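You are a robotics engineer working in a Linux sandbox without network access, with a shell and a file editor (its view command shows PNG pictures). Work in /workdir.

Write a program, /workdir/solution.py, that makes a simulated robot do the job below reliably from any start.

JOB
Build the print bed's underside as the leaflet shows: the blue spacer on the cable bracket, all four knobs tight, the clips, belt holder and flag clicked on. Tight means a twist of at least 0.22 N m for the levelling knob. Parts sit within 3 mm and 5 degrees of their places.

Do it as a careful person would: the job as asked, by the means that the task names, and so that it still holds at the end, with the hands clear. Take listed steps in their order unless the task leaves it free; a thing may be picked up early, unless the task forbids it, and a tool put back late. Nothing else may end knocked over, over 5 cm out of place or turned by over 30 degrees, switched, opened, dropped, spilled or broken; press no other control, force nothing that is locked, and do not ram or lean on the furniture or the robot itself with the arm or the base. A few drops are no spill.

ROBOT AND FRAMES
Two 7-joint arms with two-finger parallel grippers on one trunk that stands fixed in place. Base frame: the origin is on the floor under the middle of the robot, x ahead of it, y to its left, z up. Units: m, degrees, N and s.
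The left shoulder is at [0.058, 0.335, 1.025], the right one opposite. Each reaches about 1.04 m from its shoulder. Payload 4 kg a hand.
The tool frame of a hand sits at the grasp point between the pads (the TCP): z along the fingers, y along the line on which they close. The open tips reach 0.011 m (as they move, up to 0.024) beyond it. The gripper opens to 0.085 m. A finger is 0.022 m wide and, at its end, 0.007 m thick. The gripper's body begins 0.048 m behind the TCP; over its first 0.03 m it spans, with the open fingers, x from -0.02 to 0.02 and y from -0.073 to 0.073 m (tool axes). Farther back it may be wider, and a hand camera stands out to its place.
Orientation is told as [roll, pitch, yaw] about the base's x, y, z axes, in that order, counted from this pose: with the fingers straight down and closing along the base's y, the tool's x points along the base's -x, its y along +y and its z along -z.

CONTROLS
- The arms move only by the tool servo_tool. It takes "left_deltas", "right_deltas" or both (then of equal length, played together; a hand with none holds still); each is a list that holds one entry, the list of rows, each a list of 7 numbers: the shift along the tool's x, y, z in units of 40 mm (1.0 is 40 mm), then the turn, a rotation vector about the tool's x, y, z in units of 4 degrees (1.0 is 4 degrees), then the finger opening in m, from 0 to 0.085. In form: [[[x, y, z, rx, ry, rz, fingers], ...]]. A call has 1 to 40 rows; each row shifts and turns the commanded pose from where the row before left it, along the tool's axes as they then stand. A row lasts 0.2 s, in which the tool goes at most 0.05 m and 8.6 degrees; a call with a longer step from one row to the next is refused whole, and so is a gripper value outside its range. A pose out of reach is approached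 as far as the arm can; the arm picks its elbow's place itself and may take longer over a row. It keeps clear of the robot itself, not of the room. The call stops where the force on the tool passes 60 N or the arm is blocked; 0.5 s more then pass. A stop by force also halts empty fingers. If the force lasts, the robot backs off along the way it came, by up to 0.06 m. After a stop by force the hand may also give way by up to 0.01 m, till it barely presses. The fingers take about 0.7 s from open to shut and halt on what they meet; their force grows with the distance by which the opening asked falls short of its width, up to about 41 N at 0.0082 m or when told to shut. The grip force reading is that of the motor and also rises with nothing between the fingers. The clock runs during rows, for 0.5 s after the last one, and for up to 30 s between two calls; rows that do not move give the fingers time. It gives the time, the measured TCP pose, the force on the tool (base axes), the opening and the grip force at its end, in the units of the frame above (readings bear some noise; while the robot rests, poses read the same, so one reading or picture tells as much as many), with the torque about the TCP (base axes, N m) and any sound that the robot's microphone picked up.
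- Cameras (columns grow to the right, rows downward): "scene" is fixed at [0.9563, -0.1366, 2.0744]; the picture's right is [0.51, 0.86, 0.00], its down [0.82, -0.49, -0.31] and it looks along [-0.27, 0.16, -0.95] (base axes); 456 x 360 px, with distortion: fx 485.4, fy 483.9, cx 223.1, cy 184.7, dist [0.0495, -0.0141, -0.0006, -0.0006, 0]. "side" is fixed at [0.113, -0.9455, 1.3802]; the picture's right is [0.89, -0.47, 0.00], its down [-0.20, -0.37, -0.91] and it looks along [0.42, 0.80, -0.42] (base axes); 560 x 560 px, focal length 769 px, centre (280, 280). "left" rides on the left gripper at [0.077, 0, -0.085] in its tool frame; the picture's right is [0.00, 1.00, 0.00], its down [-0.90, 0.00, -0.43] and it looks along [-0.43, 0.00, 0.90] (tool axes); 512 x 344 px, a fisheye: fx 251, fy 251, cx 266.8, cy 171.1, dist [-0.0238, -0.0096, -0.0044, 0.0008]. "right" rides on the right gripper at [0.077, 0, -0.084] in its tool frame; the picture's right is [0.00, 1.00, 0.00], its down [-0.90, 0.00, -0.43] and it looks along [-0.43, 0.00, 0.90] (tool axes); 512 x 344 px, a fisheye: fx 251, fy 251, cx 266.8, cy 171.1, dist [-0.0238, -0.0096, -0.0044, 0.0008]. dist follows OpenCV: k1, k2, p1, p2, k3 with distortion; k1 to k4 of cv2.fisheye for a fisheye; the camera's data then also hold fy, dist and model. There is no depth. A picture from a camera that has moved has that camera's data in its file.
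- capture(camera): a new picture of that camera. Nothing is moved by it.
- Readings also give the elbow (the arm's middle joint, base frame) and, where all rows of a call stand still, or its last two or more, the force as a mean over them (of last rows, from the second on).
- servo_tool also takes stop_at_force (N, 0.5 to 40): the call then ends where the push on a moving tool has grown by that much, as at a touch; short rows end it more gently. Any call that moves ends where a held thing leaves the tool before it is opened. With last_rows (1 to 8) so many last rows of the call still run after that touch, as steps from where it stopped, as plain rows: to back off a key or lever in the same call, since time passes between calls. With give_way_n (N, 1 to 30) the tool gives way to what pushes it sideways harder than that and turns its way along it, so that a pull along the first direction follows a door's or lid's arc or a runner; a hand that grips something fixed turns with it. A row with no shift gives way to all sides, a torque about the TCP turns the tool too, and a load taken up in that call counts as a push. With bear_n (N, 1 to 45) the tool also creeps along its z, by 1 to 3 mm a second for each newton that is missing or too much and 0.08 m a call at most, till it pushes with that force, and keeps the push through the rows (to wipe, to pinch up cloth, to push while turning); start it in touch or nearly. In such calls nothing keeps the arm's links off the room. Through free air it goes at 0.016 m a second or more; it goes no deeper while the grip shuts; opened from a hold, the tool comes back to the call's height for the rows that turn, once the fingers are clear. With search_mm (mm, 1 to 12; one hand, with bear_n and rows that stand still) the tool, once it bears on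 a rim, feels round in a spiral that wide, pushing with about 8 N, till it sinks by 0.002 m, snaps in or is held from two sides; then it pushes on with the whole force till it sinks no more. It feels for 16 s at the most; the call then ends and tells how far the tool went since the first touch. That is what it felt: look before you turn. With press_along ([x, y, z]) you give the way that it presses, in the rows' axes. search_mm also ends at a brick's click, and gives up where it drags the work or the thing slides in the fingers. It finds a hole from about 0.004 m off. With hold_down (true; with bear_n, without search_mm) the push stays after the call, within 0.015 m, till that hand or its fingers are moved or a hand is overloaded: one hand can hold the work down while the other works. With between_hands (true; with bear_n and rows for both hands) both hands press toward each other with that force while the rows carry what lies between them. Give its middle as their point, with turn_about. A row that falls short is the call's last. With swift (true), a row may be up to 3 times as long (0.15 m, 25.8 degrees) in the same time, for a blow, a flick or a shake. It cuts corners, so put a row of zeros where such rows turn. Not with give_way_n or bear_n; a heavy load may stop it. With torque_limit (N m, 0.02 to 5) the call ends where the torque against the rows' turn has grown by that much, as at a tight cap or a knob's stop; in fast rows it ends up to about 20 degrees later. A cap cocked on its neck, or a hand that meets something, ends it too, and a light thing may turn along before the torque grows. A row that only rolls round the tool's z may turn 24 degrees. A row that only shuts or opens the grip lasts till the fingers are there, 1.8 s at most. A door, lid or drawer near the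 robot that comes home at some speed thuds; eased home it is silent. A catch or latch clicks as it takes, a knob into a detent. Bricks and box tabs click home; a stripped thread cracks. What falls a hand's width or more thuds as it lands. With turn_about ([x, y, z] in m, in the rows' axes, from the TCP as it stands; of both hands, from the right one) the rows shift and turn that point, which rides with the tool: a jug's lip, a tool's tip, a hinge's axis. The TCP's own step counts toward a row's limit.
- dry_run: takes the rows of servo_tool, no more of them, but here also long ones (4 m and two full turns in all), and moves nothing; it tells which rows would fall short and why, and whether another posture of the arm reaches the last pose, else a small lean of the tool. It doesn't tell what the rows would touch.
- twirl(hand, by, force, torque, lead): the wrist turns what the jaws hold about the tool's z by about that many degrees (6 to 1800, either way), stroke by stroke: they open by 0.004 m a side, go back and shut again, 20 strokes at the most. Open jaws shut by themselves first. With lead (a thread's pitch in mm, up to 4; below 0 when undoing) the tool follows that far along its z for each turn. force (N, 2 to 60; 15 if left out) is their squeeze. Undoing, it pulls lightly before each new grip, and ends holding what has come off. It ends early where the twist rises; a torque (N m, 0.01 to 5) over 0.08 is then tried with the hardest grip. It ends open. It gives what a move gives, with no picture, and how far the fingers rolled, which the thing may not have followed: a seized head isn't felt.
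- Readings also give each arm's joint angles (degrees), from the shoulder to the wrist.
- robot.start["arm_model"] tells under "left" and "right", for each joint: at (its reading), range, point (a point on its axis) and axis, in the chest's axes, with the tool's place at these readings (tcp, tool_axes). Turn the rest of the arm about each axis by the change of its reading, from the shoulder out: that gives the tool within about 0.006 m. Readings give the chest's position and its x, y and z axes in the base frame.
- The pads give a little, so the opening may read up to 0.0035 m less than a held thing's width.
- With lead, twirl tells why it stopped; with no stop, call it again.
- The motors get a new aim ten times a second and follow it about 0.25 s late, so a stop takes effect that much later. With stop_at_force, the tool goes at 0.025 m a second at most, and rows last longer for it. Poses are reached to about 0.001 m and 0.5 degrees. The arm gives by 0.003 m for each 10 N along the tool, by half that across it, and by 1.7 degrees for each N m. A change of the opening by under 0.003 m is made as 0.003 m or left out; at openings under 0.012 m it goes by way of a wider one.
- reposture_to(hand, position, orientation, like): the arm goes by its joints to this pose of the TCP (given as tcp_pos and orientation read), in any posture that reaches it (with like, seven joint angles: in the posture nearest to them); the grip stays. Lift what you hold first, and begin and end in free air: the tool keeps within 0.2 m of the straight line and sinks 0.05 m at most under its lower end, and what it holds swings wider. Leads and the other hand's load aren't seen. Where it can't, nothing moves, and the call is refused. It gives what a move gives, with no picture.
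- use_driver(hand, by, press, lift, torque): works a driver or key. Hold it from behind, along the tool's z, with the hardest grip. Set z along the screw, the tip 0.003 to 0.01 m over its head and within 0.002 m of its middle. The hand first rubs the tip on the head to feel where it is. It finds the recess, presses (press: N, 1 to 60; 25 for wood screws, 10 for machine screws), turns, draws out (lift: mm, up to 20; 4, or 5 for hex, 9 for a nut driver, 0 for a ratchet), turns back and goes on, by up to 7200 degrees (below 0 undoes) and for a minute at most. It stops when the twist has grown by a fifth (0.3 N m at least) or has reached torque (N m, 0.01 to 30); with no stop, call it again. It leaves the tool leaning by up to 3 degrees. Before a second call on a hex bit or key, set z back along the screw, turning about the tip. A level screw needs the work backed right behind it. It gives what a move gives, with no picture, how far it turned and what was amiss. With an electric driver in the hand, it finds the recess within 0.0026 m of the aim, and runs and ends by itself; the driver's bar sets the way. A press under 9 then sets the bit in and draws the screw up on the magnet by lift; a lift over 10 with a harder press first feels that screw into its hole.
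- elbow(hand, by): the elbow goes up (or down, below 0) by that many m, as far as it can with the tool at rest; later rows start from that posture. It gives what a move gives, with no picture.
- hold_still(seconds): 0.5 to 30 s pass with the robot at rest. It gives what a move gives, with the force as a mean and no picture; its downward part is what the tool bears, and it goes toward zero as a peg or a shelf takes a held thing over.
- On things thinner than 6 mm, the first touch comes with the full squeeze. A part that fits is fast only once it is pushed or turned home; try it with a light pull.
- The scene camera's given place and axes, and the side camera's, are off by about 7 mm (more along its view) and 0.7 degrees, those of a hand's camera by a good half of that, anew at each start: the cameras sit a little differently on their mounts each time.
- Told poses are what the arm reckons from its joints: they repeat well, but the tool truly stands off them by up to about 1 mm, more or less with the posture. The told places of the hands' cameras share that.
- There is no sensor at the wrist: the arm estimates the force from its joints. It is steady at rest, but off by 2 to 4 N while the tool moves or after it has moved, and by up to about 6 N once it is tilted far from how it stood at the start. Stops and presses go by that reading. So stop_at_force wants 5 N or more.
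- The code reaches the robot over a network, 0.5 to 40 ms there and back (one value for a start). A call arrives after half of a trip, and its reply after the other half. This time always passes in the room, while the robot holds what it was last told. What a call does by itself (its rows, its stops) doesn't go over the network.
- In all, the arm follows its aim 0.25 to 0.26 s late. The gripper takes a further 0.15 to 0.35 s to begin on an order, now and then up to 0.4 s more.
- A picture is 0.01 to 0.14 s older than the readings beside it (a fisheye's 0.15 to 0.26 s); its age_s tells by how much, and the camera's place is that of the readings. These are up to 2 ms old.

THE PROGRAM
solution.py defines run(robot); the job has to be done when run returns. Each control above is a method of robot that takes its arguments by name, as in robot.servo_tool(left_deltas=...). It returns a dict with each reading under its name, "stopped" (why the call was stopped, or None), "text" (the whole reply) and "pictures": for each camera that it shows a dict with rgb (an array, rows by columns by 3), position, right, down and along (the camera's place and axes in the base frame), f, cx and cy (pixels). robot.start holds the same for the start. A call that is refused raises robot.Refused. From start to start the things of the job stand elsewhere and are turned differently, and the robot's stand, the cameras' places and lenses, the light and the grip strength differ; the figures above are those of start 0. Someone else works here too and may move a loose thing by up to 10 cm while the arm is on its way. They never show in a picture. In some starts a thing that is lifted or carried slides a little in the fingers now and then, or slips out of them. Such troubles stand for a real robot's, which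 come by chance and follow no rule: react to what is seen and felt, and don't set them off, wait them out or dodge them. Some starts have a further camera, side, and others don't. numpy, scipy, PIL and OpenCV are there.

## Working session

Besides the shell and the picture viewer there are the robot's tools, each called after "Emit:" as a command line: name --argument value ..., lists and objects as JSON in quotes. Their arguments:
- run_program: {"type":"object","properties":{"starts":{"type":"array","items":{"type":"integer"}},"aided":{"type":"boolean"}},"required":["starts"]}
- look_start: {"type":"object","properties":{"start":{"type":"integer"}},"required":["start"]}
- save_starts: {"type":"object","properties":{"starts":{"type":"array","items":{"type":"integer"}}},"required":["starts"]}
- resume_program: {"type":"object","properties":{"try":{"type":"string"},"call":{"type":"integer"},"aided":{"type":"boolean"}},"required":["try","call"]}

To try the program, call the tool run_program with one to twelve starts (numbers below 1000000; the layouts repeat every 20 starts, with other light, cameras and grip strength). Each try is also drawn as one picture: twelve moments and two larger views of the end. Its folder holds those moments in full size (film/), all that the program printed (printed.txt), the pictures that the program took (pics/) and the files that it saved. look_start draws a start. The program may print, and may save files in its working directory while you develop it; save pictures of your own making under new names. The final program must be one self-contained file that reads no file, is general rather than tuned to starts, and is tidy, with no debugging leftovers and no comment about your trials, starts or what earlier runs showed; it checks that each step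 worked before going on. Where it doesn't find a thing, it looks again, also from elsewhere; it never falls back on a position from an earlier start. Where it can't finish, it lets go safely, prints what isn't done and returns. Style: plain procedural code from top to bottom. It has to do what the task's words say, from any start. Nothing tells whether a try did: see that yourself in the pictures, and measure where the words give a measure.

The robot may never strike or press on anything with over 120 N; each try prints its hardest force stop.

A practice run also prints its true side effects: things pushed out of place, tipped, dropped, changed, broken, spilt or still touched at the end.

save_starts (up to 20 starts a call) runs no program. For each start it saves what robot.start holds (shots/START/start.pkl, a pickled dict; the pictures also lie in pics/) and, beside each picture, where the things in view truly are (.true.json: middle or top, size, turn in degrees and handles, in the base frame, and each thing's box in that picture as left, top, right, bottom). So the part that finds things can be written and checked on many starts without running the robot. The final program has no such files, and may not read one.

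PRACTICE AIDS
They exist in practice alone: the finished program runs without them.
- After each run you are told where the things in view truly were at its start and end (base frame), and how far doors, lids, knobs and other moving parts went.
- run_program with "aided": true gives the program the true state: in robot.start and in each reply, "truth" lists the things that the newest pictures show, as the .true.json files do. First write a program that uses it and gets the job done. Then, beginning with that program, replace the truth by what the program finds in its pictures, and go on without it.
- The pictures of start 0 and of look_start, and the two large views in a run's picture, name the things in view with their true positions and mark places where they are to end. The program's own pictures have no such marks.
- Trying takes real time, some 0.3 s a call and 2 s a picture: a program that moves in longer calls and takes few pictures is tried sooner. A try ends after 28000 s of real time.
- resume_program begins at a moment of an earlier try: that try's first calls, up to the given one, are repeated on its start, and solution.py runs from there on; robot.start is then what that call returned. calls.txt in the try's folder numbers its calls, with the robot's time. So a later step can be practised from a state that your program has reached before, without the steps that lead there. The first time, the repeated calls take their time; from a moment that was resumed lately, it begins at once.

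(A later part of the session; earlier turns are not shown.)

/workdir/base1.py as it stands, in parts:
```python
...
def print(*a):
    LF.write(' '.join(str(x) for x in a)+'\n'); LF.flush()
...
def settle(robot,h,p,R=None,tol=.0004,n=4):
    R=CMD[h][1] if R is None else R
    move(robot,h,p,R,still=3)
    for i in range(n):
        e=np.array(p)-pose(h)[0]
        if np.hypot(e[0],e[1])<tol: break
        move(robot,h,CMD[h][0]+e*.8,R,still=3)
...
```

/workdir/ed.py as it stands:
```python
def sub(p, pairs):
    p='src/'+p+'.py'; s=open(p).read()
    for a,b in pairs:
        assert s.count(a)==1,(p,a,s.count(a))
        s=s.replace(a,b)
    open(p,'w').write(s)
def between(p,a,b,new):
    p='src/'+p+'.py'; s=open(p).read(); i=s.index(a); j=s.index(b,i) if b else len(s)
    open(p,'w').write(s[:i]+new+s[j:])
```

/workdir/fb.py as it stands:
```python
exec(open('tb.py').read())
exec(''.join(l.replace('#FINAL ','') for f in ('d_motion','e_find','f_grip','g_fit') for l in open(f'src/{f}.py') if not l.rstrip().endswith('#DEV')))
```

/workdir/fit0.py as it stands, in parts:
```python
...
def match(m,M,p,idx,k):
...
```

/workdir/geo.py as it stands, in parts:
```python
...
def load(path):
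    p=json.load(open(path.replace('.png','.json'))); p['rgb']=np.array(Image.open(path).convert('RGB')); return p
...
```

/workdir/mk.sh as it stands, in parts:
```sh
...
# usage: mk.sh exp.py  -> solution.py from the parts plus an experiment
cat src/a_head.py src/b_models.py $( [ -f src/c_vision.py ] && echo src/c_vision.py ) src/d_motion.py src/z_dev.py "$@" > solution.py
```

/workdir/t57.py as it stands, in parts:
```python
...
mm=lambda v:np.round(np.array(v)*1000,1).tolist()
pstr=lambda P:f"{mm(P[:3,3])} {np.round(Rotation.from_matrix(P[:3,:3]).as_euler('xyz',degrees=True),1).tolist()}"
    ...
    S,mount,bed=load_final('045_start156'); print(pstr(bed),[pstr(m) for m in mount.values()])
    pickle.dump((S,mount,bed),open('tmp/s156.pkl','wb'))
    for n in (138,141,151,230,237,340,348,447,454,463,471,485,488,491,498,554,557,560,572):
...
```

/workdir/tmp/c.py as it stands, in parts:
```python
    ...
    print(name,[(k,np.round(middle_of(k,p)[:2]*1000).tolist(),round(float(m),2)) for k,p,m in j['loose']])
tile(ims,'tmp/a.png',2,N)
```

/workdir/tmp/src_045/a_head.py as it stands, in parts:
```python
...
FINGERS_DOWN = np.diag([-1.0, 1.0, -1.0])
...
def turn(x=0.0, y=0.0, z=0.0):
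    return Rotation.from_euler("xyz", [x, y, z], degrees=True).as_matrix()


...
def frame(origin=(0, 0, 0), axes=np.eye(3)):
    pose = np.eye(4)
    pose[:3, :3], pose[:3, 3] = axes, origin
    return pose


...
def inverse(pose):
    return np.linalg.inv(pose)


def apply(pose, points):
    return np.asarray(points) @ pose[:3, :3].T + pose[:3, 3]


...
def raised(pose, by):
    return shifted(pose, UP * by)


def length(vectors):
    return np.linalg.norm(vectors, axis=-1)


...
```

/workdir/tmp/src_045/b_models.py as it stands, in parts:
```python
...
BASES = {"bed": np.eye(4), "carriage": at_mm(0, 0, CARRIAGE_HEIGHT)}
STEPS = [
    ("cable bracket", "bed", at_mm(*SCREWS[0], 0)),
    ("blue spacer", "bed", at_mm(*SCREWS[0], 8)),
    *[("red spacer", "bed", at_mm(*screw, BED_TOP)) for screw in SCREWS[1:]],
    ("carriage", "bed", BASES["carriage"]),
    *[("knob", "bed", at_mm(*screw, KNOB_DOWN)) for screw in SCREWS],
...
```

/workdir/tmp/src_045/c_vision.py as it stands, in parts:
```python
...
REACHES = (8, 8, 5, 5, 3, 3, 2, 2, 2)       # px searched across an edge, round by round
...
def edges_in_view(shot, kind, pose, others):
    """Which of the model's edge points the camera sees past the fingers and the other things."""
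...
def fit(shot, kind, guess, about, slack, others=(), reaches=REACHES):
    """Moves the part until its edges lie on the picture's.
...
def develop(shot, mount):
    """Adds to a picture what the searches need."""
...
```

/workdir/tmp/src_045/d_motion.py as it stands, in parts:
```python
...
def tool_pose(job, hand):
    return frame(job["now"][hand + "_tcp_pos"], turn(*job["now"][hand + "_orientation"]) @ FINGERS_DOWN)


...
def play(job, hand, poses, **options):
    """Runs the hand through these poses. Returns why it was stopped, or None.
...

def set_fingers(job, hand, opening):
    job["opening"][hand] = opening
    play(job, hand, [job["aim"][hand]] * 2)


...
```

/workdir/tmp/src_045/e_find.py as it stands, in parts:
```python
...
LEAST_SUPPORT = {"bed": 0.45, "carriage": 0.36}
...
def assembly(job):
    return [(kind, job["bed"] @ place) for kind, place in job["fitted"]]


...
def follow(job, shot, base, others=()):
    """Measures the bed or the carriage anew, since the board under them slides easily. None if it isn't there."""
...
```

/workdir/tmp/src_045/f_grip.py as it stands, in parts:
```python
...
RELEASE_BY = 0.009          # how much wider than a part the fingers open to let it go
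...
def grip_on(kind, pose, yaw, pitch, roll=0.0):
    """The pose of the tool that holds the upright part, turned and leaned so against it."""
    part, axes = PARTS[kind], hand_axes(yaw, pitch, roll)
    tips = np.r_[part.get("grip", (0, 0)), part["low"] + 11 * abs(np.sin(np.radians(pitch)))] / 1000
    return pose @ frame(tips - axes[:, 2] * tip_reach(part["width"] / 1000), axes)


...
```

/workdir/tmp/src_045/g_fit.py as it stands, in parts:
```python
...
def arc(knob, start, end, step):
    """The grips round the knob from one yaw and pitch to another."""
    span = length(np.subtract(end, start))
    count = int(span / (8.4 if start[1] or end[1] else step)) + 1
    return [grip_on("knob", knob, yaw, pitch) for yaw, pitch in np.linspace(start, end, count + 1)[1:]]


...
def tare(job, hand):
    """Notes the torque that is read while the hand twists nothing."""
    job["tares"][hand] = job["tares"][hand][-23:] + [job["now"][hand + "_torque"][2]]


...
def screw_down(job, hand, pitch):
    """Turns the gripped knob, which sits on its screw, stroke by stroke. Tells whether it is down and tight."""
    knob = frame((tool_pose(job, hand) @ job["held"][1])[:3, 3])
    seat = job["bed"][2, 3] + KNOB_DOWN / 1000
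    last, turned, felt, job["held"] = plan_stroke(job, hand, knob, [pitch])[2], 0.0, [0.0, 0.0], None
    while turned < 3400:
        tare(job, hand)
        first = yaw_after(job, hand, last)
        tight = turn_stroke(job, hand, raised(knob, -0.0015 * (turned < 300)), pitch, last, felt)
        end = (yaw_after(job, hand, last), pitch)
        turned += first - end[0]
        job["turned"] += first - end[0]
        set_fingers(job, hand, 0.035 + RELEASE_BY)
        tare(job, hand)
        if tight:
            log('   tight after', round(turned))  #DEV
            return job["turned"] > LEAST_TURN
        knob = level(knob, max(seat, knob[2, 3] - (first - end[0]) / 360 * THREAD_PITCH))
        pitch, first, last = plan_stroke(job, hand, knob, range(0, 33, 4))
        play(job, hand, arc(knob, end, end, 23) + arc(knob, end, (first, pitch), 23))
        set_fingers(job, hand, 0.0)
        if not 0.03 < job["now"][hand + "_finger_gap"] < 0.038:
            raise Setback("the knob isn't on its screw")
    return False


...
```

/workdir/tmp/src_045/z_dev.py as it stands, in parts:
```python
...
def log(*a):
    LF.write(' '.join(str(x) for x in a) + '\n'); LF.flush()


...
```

```bash
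cd /workdir && cat > kl.py <<'EOF'
"""kl.py RUN from to: knob position as implied by the hand, per call"""
import sys,re
exec(open('fb.py').read())
for l in open(f'runs/{sys.argv[1]}/log.txt'):
    m=re.match(r'  \[(\d+)\] t\S+ ([lr]) +(\d+) (.*?)\[([-\d., ]+)\] \[([-\d., ]+)\] F \[(.*?)\] Tz (\S+) g (\S+)',l)
    if m and int(sys.argv[2])<=int(m[1])<=int(sys.argv[3]):
        o=eval(m[6]); P=frame(np.array(eval(m[5]))/1000,turn(*o)@FINGERS_DOWN)
        k=P@inverse(grip_on('knob',np.eye(4),o[2],4*round(o[1]/4)))
        print(m[1],m[2],m[3],'y%d p%d'%(o[2],round(o[1])),'%.1f,%.1f,%.1f'%tuple(k[:3,3]*1000),'F%d,%d,%d'%tuple(np.round(eval(m[7]))),m[8],'g%d'%float(m[9]),'STOP'*('STOP' in l),'reach'*('reach' in l))
    elif l.startswith(('probe','   felt ','   tight')): print(l.strip()[:230])
EOF
python kl.py 046_start156 0 200 | paste - - | cut -c1-260
```

```text
probe -77.2 8 [614.2, 149.8, 781.3] rpy [0.0, 0.0, 0.0] [4.9, 4.0, 6.6] [-0.3, 8.0, -77.2] [34.4, 73.5, -17.4, 23.6, 9.5, 80.4, 62.4]	1 r 15 y158 p8 614.0,149.5,780.7 F2,2,8 0.17 g34  
2 r 2 y158 p8 614.1,149.5,780.7 F0,1,-1 0.14 g44  	3 r 18 y-66 p12 611.0,147.0,771.3 F-1,1,-1 -0.12 g44  
4 r 2 y-66 p12 613.0,147.9,772.6 F4,3,-2 -0.27 g35  	5 r 1 y-73 p12 612.8,148.3,776.9 F0,-2,-7 -0.18 g35  
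6 r 1 y-80 p12 613.8,152.1,781.2 F1,1,-6 0.12 g35  	7 r 16 y148 p12 613.0,149.7,782.5 F-2,0,-2 0.02 g34  
8 r 2 y148 p12 613.6,150.6,781.5 F-1,-1,-2 0.03 g44  	9 r 19 y-66 p12 615.1,150.1,780.6 F0,-1,-2 0.02 g44  
10 r 2 y-66 p12 615.1,149.9,781.0 F1,1,0 0.09 g34  	11 r 18 y149 p12 612.9,150.0,778.4 F-1,2,-1 0.14 g34  
12 r 2 y149 p12 613.5,149.6,779.4 F0,0,-2 0.16 g44  	13 r 19 y-66 p12 613.5,148.6,780.3 F0,-1,-1 -0.22 g44  
14 r 2 y-66 p12 613.5,148.7,780.2 F0,0,-2 -0.14 g34  	15 r 18 y149 p12 613.3,149.6,780.5 F-2,2,-2 -0.09 g34  
16 r 2 y148 p12 613.4,149.6,780.4 F1,0,-2 0.07 g44  	17 r 19 y-66 p12 612.6,148.3,779.5 F0,0,-1 0.13 g44  
18 r 2 y-66 p12 613.0,148.4,780.0 F-1,0,-1 0.1 g34  	19 r 18 y149 p12 613.1,149.4,779.7 F0,1,0 0.03 g34  
20 r 2 y149 p12 613.1,149.4,779.7 F0,0,0 0.0 g44  	21 r 19 y-67 p12 614.5,148.9,780.5 F0,2,-2 -0.04 g44  
22 r 2 y-67 p12 614.3,149.0,780.7 F-1,0,-1 -0.06 g34  	23 r 18 y-134 p12 613.9,149.6,780.4 F0,0,0 -0.05 g34 STOP 
24 r 1 y-141 p12 613.8,149.8,780.4 F-2,-2,0 0.01 g34  	25 r 1 y-148 p12 614.0,150.0,780.4 F-2,0,2 0.0 g34  
26 r 8 y149 p12 613.2,149.9,780.0 F1,0,1 0.22 g34  	27 r 2 y149 p12 613.3,149.9,778.9 F0,2,-1 0.05 g44  
28 r 19 y-66 p12 613.8,149.2,779.0 F-1,0,-1 -0.07 g44  	29 r 2 y-66 p12 614.1,149.0,779.6 F-1,0,-1 -0.02 g34  
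30 r 18 y149 p12 612.5,149.5,779.2 F-1,0,-2 0.05 g34  	31 r 2 y149 p12 613.0,148.8,779.7 F1,0,-1 0.05 g44  
32 r 19 y-66 p12 613.7,149.0,779.8 F1,1,-2 0.01 g44  	33 r 2 y-66 p12 613.6,148.9,779.8 F0,1,-1 0.05 g34  
34 r 18 y149 p12 612.8,149.4,779.2 F-1,0,-1 0.09 g34  	35 r 2 y149 p12 612.8,149.4,779.3 F0,-1,-1 0.11 g44  
36 r 19 y-67 p12 613.9,148.7,779.2 F1,-1,-2 -0.07 g44  	37 r 2 y-67 p12 613.8,148.6,779.1 F1,-1,-2 -0.07 g34  
38 r 18 y-120 p12 613.7,149.0,779.1 F-1,2,-1 0.0 g34 STOP 	39 r 1 y-127 p12 613.9,149.5,779.1 F-3,-1,-1 0.09 g34  
40 r 1 y-133 p12 613.5,149.9,779.0 F-3,1,-1 -0.17 g34  	41 r 10 y149 p12 613.6,150.6,778.6 F-2,2,-2 0.04 g34  
42 r 2 y149 p12 614.3,149.6,778.9 F0,-1,-2 0.09 g44  	43 r 19 y-67 p12 614.0,148.0,779.3 F0,0,0 -0.11 g44  
44 r 2 y-67 p12 614.0,148.7,779.2 F0,-1,-2 -0.12 g34  	45 r 18 y149 p12 612.3,149.8,778.7 F0,0,0 0.11 g34  
46 r 2 y149 p12 612.9,149.0,778.6 F1,0,-2 -0.2 g44  	47 r 19 y-66 p12 613.4,148.6,778.1 F-1,0,-3 -0.04 g44  
48 r 2 y-66 p12 613.5,148.6,778.2 F-1,0,-3 -0.03 g34  	49 r 18 y149 p12 613.2,149.3,778.3 F-1,1,-1 -0.02 g34  
50 r 2 y149 p12 613.5,149.6,778.9 F0,0,-2 0.01 g44  	51 r 19 y-66 p12 613.1,148.5,778.0 F1,-1,-2 0.07 g44  
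52 r 2 y-66 p12 613.5,148.6,778.2 F0,-1,-2 0.07 g34  	53 r 18 y149 p12 613.1,149.1,777.9 F0,0,0 0.09 g34  
54 r 2 y149 p12 613.0,149.1,778.8 F1,-2,-2 0.03 g44  	55 r 19 y-67 p12 612.7,148.9,778.1 F0,0,-1 0.05 g44  
56 r 2 y-66 p12 613.2,148.5,778.3 F1,0,-1 0.01 g34  	57 r 18 y149 p12 612.7,149.4,777.8 F1,1,-2 -0.03 g34  
58 r 2 y149 p12 612.7,149.4,777.9 F1,0,-2 -0.04 g44  	59 r 19 y-67 p12 613.4,148.9,777.8 F0,1,0 -0.13 g44  
60 r 2 y-67 p12 614.3,147.9,779.2 F0,0,3 -0.05 g34  	61 r 18 y175 p12 612.0,150.3,778.5 F2,-1,0 0.0 g34 STOP 
62 r 1 y168 p12 612.1,150.6,778.4 F-4,0,2 0.06 g34  	63 r 1 y161 p12 612.7,151.0,778.4 F-5,-1,1 0.16 g34  
64 r 2 y149 p12 612.5,151.4,778.6 F-5,-2,2 -0.04 g34  	65 r 2 y149 p12 612.5,151.4,778.5 F0,-1,-1 -0.05 g44  
66 r 19 y-66 p12 615.5,147.9,776.4 F0,1,0 -0.09 g44  	67 r 2 y-67 p12 615.4,147.3,776.9 F0,0,-2 0.0 g34  
68 r 18 y149 p12 611.5,151.3,776.6 F-4,2,-1 0.22 g34  	69 r 2 y148 p12 613.7,148.8,777.0 F0,0,-1 0.01 g44  
70 r 19 y-67 p12 614.2,148.7,775.9 F2,0,-2 -0.09 g44  	71 r 2 y-67 p12 614.6,148.4,775.9 F1,-1,-1 -0.13 g34  
72 r 18 y-86 p12 613.6,148.4,775.8 F0,-2,0 -0.1 g34 STOP 	73 r 1 y-92 p12 614.6,149.7,775.9 F0,0,-2 0.06 g34  
74 r 1 y-98 p12 614.5,149.5,776.1 F0,-1,-3 0.23 g34  	75 r 1 y-105 p12 614.1,149.5,776.0 F3,-2,-5 0.08 g34  
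76 r 1 y-112 p12 614.2,149.7,776.2 F3,-3,-5 0.36 g34  	77 r 1 y-118 p12 613.9,149.8,776.6 F2,-1,-6 0.59 g34  
78 r 1 y-125 p12 613.6,150.1,776.5 F2,-3,-5 0.55 g34  	79 r 1 y-131 p12 613.5,150.3,776.8 F0,-2,-6 0.83 g34  
felt [0.06, 0.22, 0.08, 0.36, 0.58, 0.55, 0.82] tare 0.0	80 r 2 y-131 p12 613.5,150.4,776.7 F0,1,-1 0.08 g44  
tight after 2205	81 r 8 y-132 p12 614.4,150.4,829.3 F0,1,-2 -0.22 g44  
```

```bash
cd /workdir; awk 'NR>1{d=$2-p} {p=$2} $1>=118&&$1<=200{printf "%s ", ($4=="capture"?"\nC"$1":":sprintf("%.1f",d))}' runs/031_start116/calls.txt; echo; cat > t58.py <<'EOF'
import sys,re,glob
exec(open('fb.py').read())
A=[];ns=0;nk=0
for f in sorted(sum([glob.glob(f'runs/{r}_start*/log.txt') for r in sys.argv[1:]],[])):
    inknob=False;prev=None;g0=None
    for l in open(f):
        if l.startswith('STEP'): inknob='knob' in l; prev=g0=None; searched=False; on=False; nk+=inknob; st=0
        if not inknob: continue
        if 'searched' in l: searched=True; ns+=1
        if l.startswith('   down'): on=True
        if 'tight after' in l or 'SETBACK' in l: on=False; g0=None
        m=re.match(r'  \[(\d+)\] t\S+ ([lr]) +(\d+) (.*?)\[([-\d., ]+)\] \[([-\d., ]+)\] F \[(.*?)\] Tz (\S+) g (\S+)',l)
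        if m and on:
            o=eval(m[6]); P=frame(np.array(eval(m[5]))/1000,turn(*o)@FINGERS_DOWN)
            k=(P@inverse(grip_on('knob',np.eye(4),o[2],4*round(o[1]/4))))[:3,3]*1000; g=float(m[9])
            if g<38 and prev and prev>40: g0=k; st+=1; A.append([0,0,f[5:-8],int(m[1]),st,searched])
            elif g<38 and g0 is not None:
                A[-1][0]=max(A[-1][0],round(float(k[2]-g0[2]),1)); A[-1][1]=max(A[-1][1],round(float(length((k-g0)[:2])),1))
            prev=g
print(nk,'knobs',ns,'searches',len(A),'strokes')
for j in (0,1): print(np.percentile([a[j] for a in A],[50,90,99,99.7,100]))
for a in sorted(A,reverse=True)[:14]: print(a)
EOF
python t58.py 020 021 028 030 035 039 040 041
```

```text
1.3 1.4 2.7 
C121: 5.5 1.9 
C124: 4.3 
C126: 2.2 1.9 1.5 4.7 
C131: 1.0 0.7 1.1 3.7 1.1 4.3 1.3 4.1 1.1 4.6 1.3 4.9 1.3 4.4 1.5 4.9 1.5 4.3 1.5 4.2 1.5 4.3 1.6 4.1 1.3 4.3 1.8 6.6 1.3 5.1 2.2 4.9 1.3 4.3 1.5 7.7 2.0 4.6 1.3 4.1 1.1 4.5 1.5 5.3 1.3 4.3 1.5 4.1 1.3 4.4 1.8 5.7 1.3 4.3 1.5 5.3 1.3 4.6 1.5 4.1 1.3 4.3 1.8 3.4 0.7 1.1 0.7 0.7 1.4 
173 knobs 2 searches 2509 strokes
[0.     0.2    1.492  2.7476 5.5   ]
[ 0.8     1.9     3.984  10.7904 13.2   ]
[5.5, 3.4, '020_start10', 241, 3, False]
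[4.9, 1.9, '020_start11', 140, 1, False]
[4.0, 11.9, '020_start20', 320, 1, True]
[3.4, 3.3, '021_start7', 209, 7, False]
[3.2, 0.7, '020_start23', 213, 2, False]
[3.1, 12.7, '020_start20', 328, 3, True]
[2.9, 1.4, '020_start10', 289, 15, False]
[2.8, 0.5, '030_start108', 269, 3, False]
[2.7, 1.6, '030_start103', 328, 1, False]
[2.5, 2.6, '035_start139', 218, 3, False]
[2.4, 0.9, '021_start7', 193, 3, False]
[2.2, 1.9, '030_start105', 230, 6, False]
[2.1, 1.6, '041_start34', 292, 15, False]
[1.9, 0.4, '021_start4', 238, 18, False]
```

```bash
cd /workdir && python kl.py 020_start20 312 338 | paste - - | cut -c1-200; python kl.py 020_start10 236 245 | paste - -;  python kl.py 020_start11 135 143 | paste - -
```

```text
felt bed 0.4	tight after 2290
tight after 2302	312 r 3 y-76 p17 614.5,149.7,782.8 F-2,0,-2 0.04 g35  
313 r 1 y-76 p17 614.1,150.0,780.0 F-1,0,-1 0.04 g35  	314 r 2 y-75 p17 615.6,150.4,779.9 F-2,1,3 0.05 g35  
315 r 1 y-75 p17 615.7,150.5,779.8 F-2,0,6 0.04 g35  	316 r 3 y-74 p18 617.1,151.5,778.6 F-3,2,5 0.06 g34  
317 r 16 y160 p8 616.0,152.4,779.7 F-4,3,6 0.1 g34  	318 r 2 y160 p8 615.9,152.5,779.7 F0,0,-2 0.06 g44  
319 r 17 y-71 p12 619.3,146.0,772.9 F-1,0,0 0.0 g44  	320 r 2 y-71 p12 618.5,145.2,773.5 F0,-1,1 -0.05 g35  
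321 r 17 y153 p12 613.5,155.9,777.5 F-2,5,-3 0.01 g35  	322 r 2 y152 p12 613.2,156.3,776.0 F0,1,-1 -0.04 g44  
323 r 18 y-71 p12 619.7,145.4,780.9 F0,-1,0 0.11 g44  	324 r 2 y-71 p12 620.1,145.5,781.1 F2,-1,-1 0.12 g34  
325 r 17 y153 p12 613.5,156.9,780.7 F-1,6,3 0.11 g34  	326 r 2 y153 p12 613.5,156.9,780.7 F0,1,-1 0.05 g44  
327 r 18 y-71 p12 619.0,145.4,776.7 F-1,-1,0 0.03 g44  	328 r 2 y-71 p12 621.4,145.3,776.6 F2,2,0 0.01 g34  
329 r 17 y153 p12 614.2,155.7,779.6 F0,3,-4 0.01 g34  	330 r 2 y153 p12 614.1,155.8,778.7 F1,0,0 0.05 g44  
331 r 18 y-71 p12 619.2,145.5,780.3 F0,1,0 0.05 g44  	332 r 2 y-71 p12 621.4,145.9,780.7 F2,-1,2 -0.06 g34  
333 r 17 y153 p12 613.9,156.3,780.4 F1,4,2 0.11 g34  	334 r 2 y153 p12 613.9,156.4,780.3 F1,0,0 0.04 g44  
335 r 18 y-71 p12 618.8,145.5,777.0 F0,-1,-1 0.08 g44  	336 r 2 y-71 p12 620.3,145.6,777.9 F4,0,0 0.01 g34  
337 r 17 y153 p12 613.7,156.1,777.5 F-1,4,-3 0.05 g34  	338 r 2 y153 p12 613.7,156.1,777.4 F0,0,-1 -0.02 g44  
tight after 2482	tight after 2181
felt bed -0.9	tight after 2305
236 l 15 y172 p24 763.0,-1.0,779.1 F0,-1,2 -0.04 g36 STOP 	237 l 1 y165 p24 762.8,-0.6,779.1 F-2,3,6 -0.19 g36  
238 l 9 y94 p24 764.2,0.1,778.9 F-1,4,8 -0.24 g36  	239 l 2 y94 p24 764.1,0.2,779.0 F2,1,0 -0.18 g44  
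240 l 16 y-145 p24 761.8,-2.5,769.9 F-1,-1,2 -0.17 g44  	241 l 2 y-145 p24 761.7,-2.2,771.4 F-1,1,1 -0.07 g35  
242 l 15 y94 p24 765.1,-1.9,776.9 F1,0,-3 -0.24 g34  	243 l 2 y94 p24 763.1,-0.8,776.8 F2,0,0 -0.27 g43  
244 l 16 y-145 p24 763.0,-1.7,777.0 F0,-2,0 -0.16 g43  	245 l 2 y-145 p24 764.4,-2.2,777.6 F5,-2,1 -0.17 g35  
tight after 2268	tight after 2254
tight after 2222	
felt bed -0.8	135 l 20 y107 p17 765.8,149.7,779.5 F-1,1,0 0.14 g34 STOP 
136 l 1 y100 p16 765.6,149.8,779.4 F-1,-2,1 0.1 g34  	137 l 2 y85 p16 765.5,150.0,779.6 F-3,0,5 0.17 g34  
138 l 2 y85 p16 765.5,150.1,779.6 F-2,-2,-3 0.16 g44  	139 l 20 y-122 p9 764.4,149.7,771.5 F-2,0,-2 -0.11 g44  
140 l 2 y-123 p9 764.6,149.4,770.7 F-1,0,-1 -0.07 g35  	141 l 18 y-172 p8 766.3,149.2,774.0 F0,0,-3 0.07 g34 STOP 
142 l 1 y-179 p8 766.4,148.9,775.6 F3,0,-3 0.19 g34  	143 l 11 y93 p8 763.9,149.6,775.5 F0,-1,-4 0.17 g34  
tight after 2260	tight after 2261
tight after 2203	tight after 2194
```

```bash
cd /workdir && cat > t59.py <<'EOF'
import sys,re,glob
exec(open('fb.py').read())
A=[]
for f in sorted(sum([glob.glob(f'runs/{r}_start*/log.txt') for r in sys.argv[1:]],[])):
    inknob=False;H=[]
    for l in open(f):
        if l.startswith('STEP'): inknob='knob' in l; on=False; H=[]
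        if not inknob: continue
        if l.startswith('   down'): on=True
        if 'tight after' in l or 'SETBACK' in l: on=False; H=[]
        m=re.match(r'  \[(\d+)\] t\S+ ([lr]) +(\d+) (.*?)\[([-\d., ]+)\] \[([-\d., ]+)\] F \[(.*?)\] Tz (\S+) g (\S+)',l)
        if m and on:
            o=eval(m[6]); P=frame(np.array(eval(m[5]))/1000,turn(*o)@FINGERS_DOWN)
            k=(P@inverse(grip_on('knob',np.eye(4),o[2],4*round(o[1]/4))))[:3,3]*1000; g=float(m[9])
            H.append((k,g,eval(m[7]),int(m[3])))
            if len(H)>=3 and g>40 and H[-2][1]>40 and H[-3][1]<38 and H[-1][3]>5:
                d=k-H[-3][0]; A.append([d[2],length(d[:2]),H[-3][2][2],H[-3][2][2]-H[-2][2][2],sum(h[1]>40 for h in H)//2])
A=np.array(A); print(len(A)); print('dz',np.percentile(A[:,0],[0,.3,1,3,10,50,90,99,100]).round(1)); print('dxy',np.percentile(A[:,1],[50,90,97,99,100]).round(1))
for lo,hi in ((-20,-4),(-4,0),(0,2),(2,3),(3,4),(4,5),(5,6),(6,8),(8,30)):
    b=A[(A[:,3]>=lo)&(A[:,3]<hi)]
    if len(b): print((lo,hi),len(b),np.percentile(b[:,0],[0,10,50,100]).round(1),(b[:,0]<-4).sum())
print(A[A[:,0]<-5].round(1).tolist())
EOF
python t59.py 021 028 030 035 039 040 041
```

```text
1814
dz [-6.4 -3.9 -2.8 -2.1 -1.3 -0.2  0.8  1.7  4.5]
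dxy [ 0.9  1.7  2.8  4.1 12. ]
(-20, -4) 5 [-1.4 -1.4 -0.3  2.2] 0
(-4, 0) 585 [-3.9 -0.9 -0.1  4.5] 0
(0, 2) 842 [-2.7 -1.1 -0.1  2.1] 0
(2, 3) 175 [-2.8 -1.5 -0.5  1.7] 0
(3, 4) 138 [-4.3 -2.4 -0.9  1.6] 1
(4, 5) 59 [-5.3 -3.  -1.4  0.7] 2
(5, 6) 7 [-2.5 -2.1 -1.3 -0.8] 0
(6, 8) 3 [-6.4 -5.8 -3.6 -1.1] 1
[[-6.4, 1.7, 6.4, 6.4, 1.0], [-5.3, 0.6, 4.7, 4.3, 3.0]]
```

```bash
cd /workdir && python - <<'EOF'
from ed import *
sub('d_motion',[('''def set_fingers(job, hand, opening):''','''def settle(job, hand, poses):
    """Runs the free hand through these poses and right onto the last, which it may miss by far after a load."""
    play(job, hand, poses)
    for _ in range(3):
        if length((tool_pose(job, hand) - poses[-1])[:3, 3]) > 0.0022:
            job["aim"][hand] = tool_pose(job, hand)
            play(job, hand, poses[-1:] * 2)


def set_fingers(job, hand, opening):''')])
sub('g_fit',[('''        set_fingers(job, hand, 0.035 + RELEASE_BY)
        tare(job, hand)
''','''        load = job["now"][hand + "_contact_force"][2]
        set_fingers(job, hand, 0.035 + RELEASE_BY)
        tare(job, hand)
'''),
('''        play(job, hand, arc(knob, end, end, 23) + arc(knob, end, (first, pitch), 23))
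''','''        if load - job["now"][hand + "_contact_force"][2] > 4:
            settle(job, hand, [grip_on("knob", raised(knob, 0.002), *end)] * 2)
        settle(job, hand, [grip_on("knob", knob, *end), *arc(knob, end, (first, pitch), 23)])
''')])
EOF
cat > t60.py <<'EOF'
__name__='x'
exec(open('t57.py').read())
S,mount,bed=pickle.load(open('tmp/s156.pkl','rb'))
ims=[]
for n,k in ((124,6),(131,6),(138,6),(151,6),(230,7),(237,7),(340,8),(348,8)):
    s=S[n]; s['gap']=0.035 if n in (131,151,237,348) else 0.044 if n in (230,340) else 0.085; develop(s,mount[s['hand']])
    job={'bed':bed,'fitted':[(a,BASES[b]@p) for a,b,p in STEPS[:k]]}
    o=Rotation.from_matrix(s['tool'][:3,:3]@FINGERS_DOWN).as_euler('xyz',degrees=True)
    kn=s['tool']@inverse(grip_on('knob',np.eye(4),o[2],4*round(o[1]/4)))
    oth=[('knob',kn)] if s['gap']==0.035 else []
    LEAST_SUPPORT['bed']=0.45
    p=follow(job,s,'bed',oth); q=bed if p is None else p
    sup=fit(s,'bed',q,q,[3,3,.4,.05,.05,.6],assembly(job)+oth,REACHES[2:])[1]
    print(n,s['hand'],p is not None and pstr(p),round(sup,2),len(edges_in_view(s,'bed',q,assembly(job)+oth)),'screw3',mm(apply(q,[-.075,.075,0]))[:2],oth and pstr(kn)); bed=job['bed']
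    if n in (131,151,348): ims.append(cv2.resize(s['rgb'][::-1,::-1],None,fx=.9,fy=.9))
cv2.imwrite('tmp/a.png',np.hstack(ims)[...,::-1])
EOF
python t60.py
```

```text
124 left [689.1, 74.6, 748.9] [0.0, -0.0, -0.2] 0.74 346 screw3 [614.3, 149.9] []
131 left False 0.0 16 screw3 [614.3, 149.9] [764.9, 149.6, 785.7] [-0.0, -0.1, -0.0]
138 left [689.2, 74.7, 748.6] [0.0, -0.0, -0.2] 0.79 356 screw3 [614.5, 149.9] []
151 left [690.3, 74.4, 749.0] [-0.0, -0.0, -0.3] 0.65 111 screw3 [615.7, 149.8] [764.9, 149.3, 787.0] [0.0, 0.3, 0.0]
230 left [689.9, 74.3, 749.1] [-0.0, -0.0, -0.9] 0.78 198 screw3 [616.1, 150.5] []
237 left [690.0, 74.8, 749.3] [-0.0, -0.0, -0.6] 0.76 345 screw3 [615.8, 150.6] [761.8, -2.3, 787.7] [-0.2, -0.1, -0.1]
340 left [689.0, 74.5, 749.0] [-0.0, -0.0, -0.8] 0.97 30 screw3 [615.0, 150.6] []
348 right [688.6, 74.6, 749.0] [-0.0, -0.0, -0.9] 0.98 56 screw3 [614.8, 150.7] [614.9, 150.8, 788.2] [-0.1, -0.2, -0.0]
```

View /workdir/tmp/a.png

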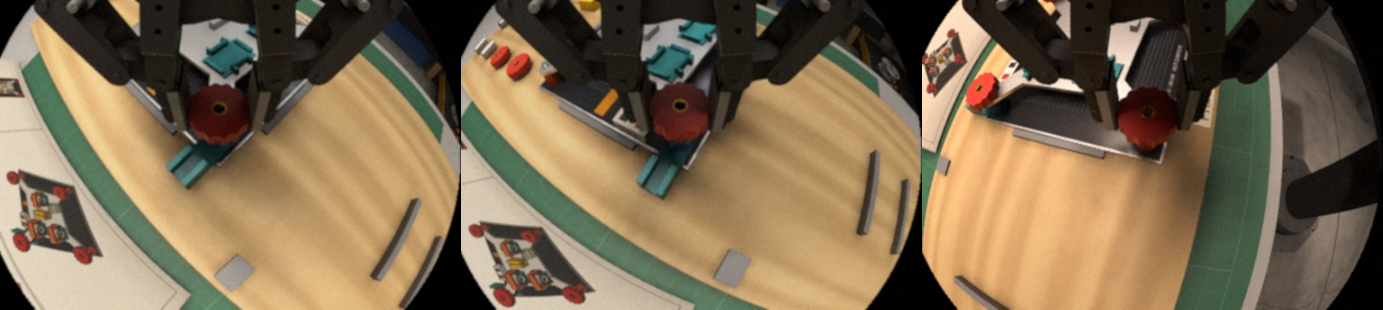

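```bash
cd /workdir && python build.py - - o7.py && cat o7.py 2>/dev/null || cat src/o7.py; grep -n "def settle" -A28 src/d_motion.py; grep -n "def screw_down" -A75 src/g_fit.py
```

```text
2026 lines


def run(robot):
    """from a moment at which a hand has just put a knob on its screw"""
    start, hand = robot.start, "right"
    job = {"robot": robot, "now": start, "heard": "", "turned": 0.0, "working": hand, "held": None, "last seen": None,
           "bed": frame((0.689, 0.075, 0.749)), "fitted": [], "loose": [], "in place": True, "width": 0.035, "tares": {"left": [], "right": []},
           "opening": {"right": 0.0, "left": 0.044}, "mount": dict.fromkeys(HANDS, np.eye(4)),
           "shoulder": {'left': np.array([0.0583, 0.3353, 1.0247]), 'right': np.array([0.0581, -0.3348, 1.0247])}}
    job["aim"] = {h: tool_pose(job, h) for h in HANDS}
    tool = job["aim"][hand]
    yaw, pitch = start[hand + "_orientation"][2], 4 * round(start[hand + "_orientation"][1] / 4)
    knob = frame((tool @ inverse(grip_on("knob", np.eye(4), yaw, pitch)))[:3, 3])
    job["held"] = ("knob", inverse(tool) @ knob)
    log('probe', yaw, pitch, pstr(knob), start[hand + '_contact_force'], start[hand + '_orientation'], start[hand + '_joint angles'])
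    try:
        print(screw_down(job, hand, pitch))
        move(job, hand, raised(job["aim"][hand], 0.05), 0.012, 3)
        look(job, hand)
    except (GiveUp, Setback) as e:
        print(e)
129:def settle(job, hand, poses):
130-    """Runs the free hand through these poses and right onto the last, which it may miss by far after a load."""
131-    play(job, hand, poses)
132-    for _ in range(3):
133-        if length((tool_pose(job, hand) - poses[-1])[:3, 3]) > 0.0022:
134-            job["aim"][hand] = tool_pose(job, hand)
135-            play(job, hand, poses[-1:] * 2)
136-
137-
138-def set_fingers(job, hand, opening):
139-    job["opening"][hand] = opening
140-    play(job, hand, [job["aim"][hand]] * 2)
141-
142-
143-def travel(job, hand, goal, height, rest=0):
144-    """Goes up until the TCP is at this height, across and down to the goal."""
145-    pace = 0.026 if job["held"] else 0.04
146-    for _ in range(3):
147-        poses = [job["aim"][hand]]
148-        if length((goal - poses[0])[:2, 3]) > 0.004 or length(spin_of(goal[:3, :3].T @ poses[0][:3, :3])) > 6:
149-            rise, fall = height - poses[0][2, 3], height - goal[2, 3]
150-            if rise > 0:
151-                top = raised(poses[0], rise)
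152-                poses += way_between(job, hand, poses[0], leaned(job, hand, top, top[:3, 3]), 0.015)
153-                poses.append(poses[-1])
154-            if fall > 0:
155-                top = raised(goal, fall)
156-                poses += way_between(job, hand, poses[-1], leaned(job, hand, top, top[:3, 3]), pace)
157-                poses.append(poses[-1])
182:def screw_down(job, hand, pitch):
183-    """Turns the gripped knob, which sits on its screw, stroke by stroke. Tells whether it is down and tight."""
184-    knob = frame((tool_pose(job, hand) @ job["held"][1])[:3, 3])
185-    seat = job["bed"][2, 3] + KNOB_DOWN / 1000
186-    last, turned, felt, job["held"] = plan_stroke(job, hand, knob, [pitch])[2], 0.0, [0.0, 0.0], None
187-    while turned < 3400:
188-        tare(job, hand)
189-        first = yaw_after(job, hand, last)
190-        tight = turn_stroke(job, hand, raised(knob, -0.0015 * (turned < 300)), pitch, last, felt)
191-        end = (yaw_after(job, hand, last), pitch)
192-        turned += first - end[0]
193-        job["turned"] += first - end[0]
194-        load = job["now"][hand + "_contact_force"][2]
195-        set_fingers(job, hand, 0.035 + RELEASE_BY)
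196-        tare(job, hand)
197-        if tight:
198-            log('   tight after', round(turned))  #DEV
199-            return job["turned"] > LEAST_TURN
200-        knob = level(knob, max(seat, knob[2, 3] - (first - end[0]) / 360 * THREAD_PITCH))
201-        pitch, first, last = plan_stroke(job, hand, knob, range(0, 33, 4))
202-        if load - job["now"][hand + "_contact_force"][2] > 4:
203-            settle(job, hand, [grip_on("knob", raised(knob, 0.002), *end)] * 2)
204-        settle(job, hand, [grip_on("knob", knob, *end), *arc(knob, end, (first, pitch), 23)])
205-        set_fingers(job, hand, 0.0)
206-        if not 0.03 < job["now"][hand + "_finger_gap"] < 0.038:
207-            raise Setback("the knob isn't on its screw")
208-    return False
209-
210-
211-# ---------------------------------------------------------------- the job
212-
213-def sits_right(kind, off):
214-    return (off is not None and length(off[:2, 3]) < 0.0022 and off[2, 3] < 0.003
215-            and (abs(yaw_of(off)) < 3 or not PARTS[kind]["period"]))
216-
217-
218-def inspect(job, kind, base, place):
219-    """Looks at a part's place. Gives how the part stands against it, or None if it isn't there."""
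220-    for turned in (30, 120):
221-        point = middle_of(kind, base_pose(job, base) @ place)
222-        shot = look_at(job, nearer_hand(job, point), point, 0.19, turned)
223-        if follow(job, shot, base) is None:
224-            find_bed_again(job)
225-        else:
226-            off = find_in_place(job, shot, kind, base, place)
227-            if off is not None:
228-                return off
229-    return None
230-
231-
232-def take_in_place(job, kind, goal, off):
233-    """Grips a part that is on its place but not home, and brings it there. Gives the plan of the grip."""
234-    pose = goal @ level(off, 0.0)
235-    plan = plan_grip(job, kind, pose, pose)
236-    if "hand" not in plan:
237-        raise GiveUp(f"the {kind} is out of reach")
238-    plan["held"] = inverse(plan["take"]) @ pose
239-    take(job, kind, plan)
240-    job["in place"] = True
241-    if kind != "knob":
242-        move(job, plan["hand"], goal @ inverse(job["held"][1]), 0.002, stop_at_force=10)
243-    return plan
244-
245-
246-def fit_part(job, kind, base, place, off):
247-    """Puts a part in its place and makes it fast. Gives how it then stands against its place."""
248-    if off is None:
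249-        rest = place @ at_mm(0, 0, KNOB_ON_TIP - KNOB_DOWN) if kind == "knob" else place
250-        plan = fetch(job, kind, base_pose(job, base) @ rest)
251-        job["heard"], job["turned"], job["fast"] = "", 0.0, False
252-        insert(job, plan["hand"], base, rest)
253-        job["in place"] = True
254-    else:
255-        plan = take_in_place(job, kind, base_pose(job, base) @ place, off)
256-    hand, job["last seen"] = plan["hand"], (base_pose(job, base) @ place)[:3, 3]
257-    if kind == "knob":
```

Emit:
resume_program --try "045_start156" --call 353

```text
start 156: the program ran to its end; ended at 949 s after 78 calls; force stops 0; side effects: none; picture: runs/047_start156/film.png
truly, at the start (base frame, m): cable bracket middle [0.827, 0.209, 0.758], turned -180.0 degrees; short bed spacer middle [0.777, 0.225, 0.756], turned -90.0 degrees; long bed spacer middle [0.73, 0.225, 0.758], turned -90.0 degrees; long bed spacer middle [0.683, 0.225, 0.758], turned -90.0 degrees; long bed spacer middle [0.636, 0.225, 0.758], turned -90.0 degrees; bed carriage middle [0.715, 0.363, 0.767], turned -90.0 degrees; linear bearing middle [0.769, -0.213, 0.76], turned -90.0 degrees; linear bearing middle [0.769, -0.273, 0.76], turned -90.0 degrees; linear bearing middle [0.701, -0.273, 0.76], turned -90.0 degrees; levelling knob middle [0.771, -0.073, 0.757], turned -90.0 degrees; levelling knob middle [0.771, -0.143, 0.757], turned -90.0 degrees; levelling knob middle [0.701, -0.073, 0.757], turned -90.0 degrees; levelling knob middle [0.701, -0.143, 0.757], turned -90.0 degrees; bearing clip middle [0.637, -0.202, 0.762], turned -90.0 degrees; bearing clip middle [0.637, -0.272, 0.762], turned -90.0 degrees; bearing clip middle [0.701, -0.212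, 0.762], turned -90.0 degrees
truly, at the end (base frame, m): cable bracket middle [0.782, 0.149, 0.758], turned -89.0 degrees; short bed spacer middle [0.765, 0.149, 0.764], turned -95.0 degrees; long bed spacer middle [0.615, 0.151, 0.762], turned -91.0 degrees; long bed spacer middle [0.613, 0.001, 0.762], turned -106.0 degrees; long bed spacer middle [0.762, -0.002, 0.762], turned -99.0 degrees; bed carriage middle [0.689, 0.075, 0.777], turned -91.0 degrees; linear bearing middle [0.768, -0.213, 0.76], turned -90.0 degrees; linear bearing middle [0.767, -0.273, 0.76], turned -90.0 degrees; linear bearing middle [0.699, -0.273, 0.76], turned -90.0 degrees; levelling knob middle [0.77, -0.074, 0.757], turned -90.0 degrees; levelling knob middle [0.615, 0.151, 0.783], turned -123.0 degrees; levelling knob middle [0.765, 0.148, 0.783], turned 104.0 degrees; levelling knob middle [0.763, -0.002, 0.783], turned -133.0 degrees; bearing clip middle [0.636, -0.202, 0.762], turned -90.0 degrees; bearing clip middle [0.636, -0.272, 0.762], turned -90.0 degrees; bearing clip middle [0.7, -0.212, 0.762], turned -90.0 degrees
True
```

```bash
cd /workdir && python kl.py 047_start156 0 24; cat kl.py; sed -n 60,130p src/d_motion.py
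```

```text
probe -77.2 8 [614.2, 149.8, 781.3] rpy [0.0, 0.0, 0.0] [4.9, 4.0, 6.6] [-0.3, 8.0, -77.2] [34.4, 73.5, -17.4, 23.6, 9.5, 80.4, 62.4]
1 r 15 y158 p8 614.0,149.5,780.7 F2,2,8 0.17 g34  
2 r 2 y158 p8 614.1,149.5,780.7 F0,1,-1 0.14 g44  
3 r 2 y158 p8 611.2,147.0,774.6 F1,0,0 -0.13 g44  
4 r 2 y158 p8 614.2,150.1,783.4 F1,1,-1 -0.12 g44  
5 r 18 y-66 p12 614.3,149.6,779.7 F0,0,-2 -0.11 g44  
6 r 2 y-66 p12 613.7,150.4,780.1 F1,1,-2 -0.12 g35  
7 r 1 y-73 p12 613.7,150.4,780.0 F3,2,0 0.1 g35  
8 r 1 y-80 p12 613.9,150.6,780.0 F2,1,1 0.11 g35  
9 r 16 y149 p12 614.5,149.0,779.5 F2,-1,1 -0.03 g35  
10 r 2 y149 p12 613.0,149.4,778.5 F-1,0,0 0.15 g44  
11 r 19 y-66 p12 613.5,149.1,781.1 F0,1,0 -0.05 g44  
12 r 2 y-66 p12 613.7,149.4,780.1 F2,2,0 -0.05 g35  
13 r 18 y148 p12 613.7,149.2,779.9 F2,0,1 0.11 g35  
14 r 2 y149 p12 612.2,149.3,778.5 F-1,0,-1 -0.1 g44  
15 r 19 y-67 p12 612.9,148.6,780.4 F1,0,-2 -0.09 g44  
16 r 2 y-67 p12 613.6,148.3,781.4 F4,1,-1 -0.07 g35  
17 r 18 y149 p12 612.5,149.6,780.7 F0,0,1 -0.02 g35  
18 r 2 y149 p12 612.4,149.6,779.9 F0,0,-2 0.04 g44  
19 r 19 y-66 p12 613.2,148.6,778.8 F0,0,-1 -0.05 g44  
20 r 2 y-66 p12 613.8,148.3,780.5 F2,1,0 -0.04 g35  
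21 r 18 y149 p12 613.0,149.7,780.2 F0,0,-1 0.01 g34  
22 r 2 y149 p12 613.0,149.6,780.3 F0,0,-1 0.03 g43  
23 r 19 y-66 p12 612.6,148.7,779.6 F0,-1,-2 -0.05 g43  
24 r 2 y-66 p12 613.8,148.5,780.1 F0,0,0 -0.01 g34  
felt [0.34, 0.32, 0.62, 0.66] tare -0.02
tight after 2198
"""kl.py RUN from to: knob position as implied by the hand, per call"""
import sys,re
exec(open('fb.py').read())
for l in open(f'runs/{sys.argv[1]}/log.txt'):
    m=re.match(r'  \[(\d+)\] t\S+ ([lr]) +(\d+) (.*?)\[([-\d., ]+)\] \[([-\d., ]+)\] F \[(.*?)\] Tz (\S+) g (\S+)',l)
    if m and int(sys.argv[2])<=int(m[1])<=int(sys.argv[3]):
        o=eval(m[6]); P=frame(np.array(eval(m[5]))/1000,turn(*o)@FINGERS_DOWN)
        k=P@inverse(grip_on('knob',np.eye(4),o[2],4*round(o[1]/4)))
        print(m[1],m[2],m[3],'y%d p%d'%(o[2],round(o[1])),'%.1f,%.1f,%.1f'%tuple(k[:3,3]*1000),'F%d,%d,%d'%tuple(np.round(eval(m[7]))),m[8],'g%d'%float(m[9]),'STOP'*('STOP' in l),'reach'*('reach' in l))
    elif l.startswith(('probe','   felt ','   tight')): print(l.strip()[:230])
            and TWIST_RANGE[0] <= twist(job, hand, pose) <= TWIST_RANGE[1])


def leaned(job, hand, pose, pivot, limit=ARM_REACH):
    """The pose, leaned about the pivot toward the shoulder as far as the arm's reach needs it."""
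    axis = np.cross(pivot - job["shoulder"][hand], UP)
    for angle in np.arange(0, 45, 0.5):
        leaning = frame(pivot, spin(axis / length(axis) * angle)) @ frame(-pivot) @ pose
        if stretch(job, hand, leaning) <= limit:
            break
    return leaning


def way_between(job, hand, start, goal, step):
    """Poses on a straight line to the goal. The hand turns the way round that its last joint allows."""
    rough = twist_of_wrist(job, hand)
    twists = [rough + wrap(twist(job, hand, start) - rough), twist(job, hand, goal)]
    yaws = [heading_to(job, hand, pose) + SIDE[hand] * t for pose, t in zip((start, goal), twists)]
    if length(spin_of(start[:3, :3].T @ goal[:3, :3])) < 15:
        yaws[1] = yaws[0] + wrap(yaws[1] - yaws[0])
    leans = [spin_of(pose[:3, :3] @ hand_axes(yaw).T) for pose, yaw in zip((start, goal), yaws)]
    swing = np.hypot(yaws[1] - yaws[0], length(leans[1] - leans[0]))
    count = int(np.ceil(max(length(goal[:3, 3] - start[:3, 3]) / step, swing / 7.8, 1)))
    limit = max(ARM_REACH, stretch(job, hand, start), stretch(job, hand, goal)) + 0.001
    poses = []
    for share in np.arange(1, count + 1) / count:
        place = start[:3, 3] + share * (goal[:3, 3] - start[:3, 3])
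        axes = spin(leans[0] + share * (leans[1] - leans[0])) @ hand_axes(yaws[0] + share * (yaws[1] - yaws[0]))
        poses.append(leaned(job, hand, frame(place, axes), place, limit))
    return poses


def rows_through(poses, start, opening):
    rows = []
    for last, pose in zip([start, *poses], poses):
        change = inverse(last) @ pose
        shift, turning = change[:3, 3], spin_of(change[:3, :3])
        only_rolls = length(shift) < 1e-6 and length(turning[:2]) < 1e-3
        count = int(max(length(shift) / 0.049, length(turning) / (23.9 if only_rolls else 8.5))) + 1
        for k in range(count):
            row = np.r_[spin(turning * k / count).T @ shift / 0.04, turning / 4] / count
            rows.append([*row.round(5).tolist(), opening])
    return rows


def play(job, hand, poses, **options):
    """Runs the hand through these poses. Returns why it was stopped, or None.

    The rows go on from the commanded pose, which isn't told. job["aim"] keeps track of it.
    """
    rows, aim = rows_through(poses, job["aim"][hand], job["opening"][hand]), poses[-1]
    for first in range(0, len(rows), 40):
        reply = call(job, "servo_tool", **{hand + "_deltas": [rows[first:first + 40]]}, **options)
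        if reply["stopped"]:
            break
    reached = tool_pose(job, hand)
    miss = inverse(aim) @ reached
    shift, turning = miss[:3, 3], spin_of(miss[:3, :3])
    lost_track = reply["stopped"] or "bear_n" in options or length(shift) > 0.003 or length(turning) > 2.5
    job["aim"][hand] = reached if lost_track else aim @ frame(shift * 0.3, spin(turning * 0.3))
    if job["held"] and job["now"][hand + "_finger_gap"] < job["width"] - 0.0046:
        raise Setback("it slipped out of the fingers")
    return reply["stopped"]


def move(job, hand, goal, step=0.035, rest=0, **options):
    return play(job, hand, way_between(job, hand, job["aim"][hand], goal, step) + [goal] * rest, **options)


def settle(job, hand, poses):
    """Runs the free hand through these poses and right onto the last, which it may miss by far after a load."""
```

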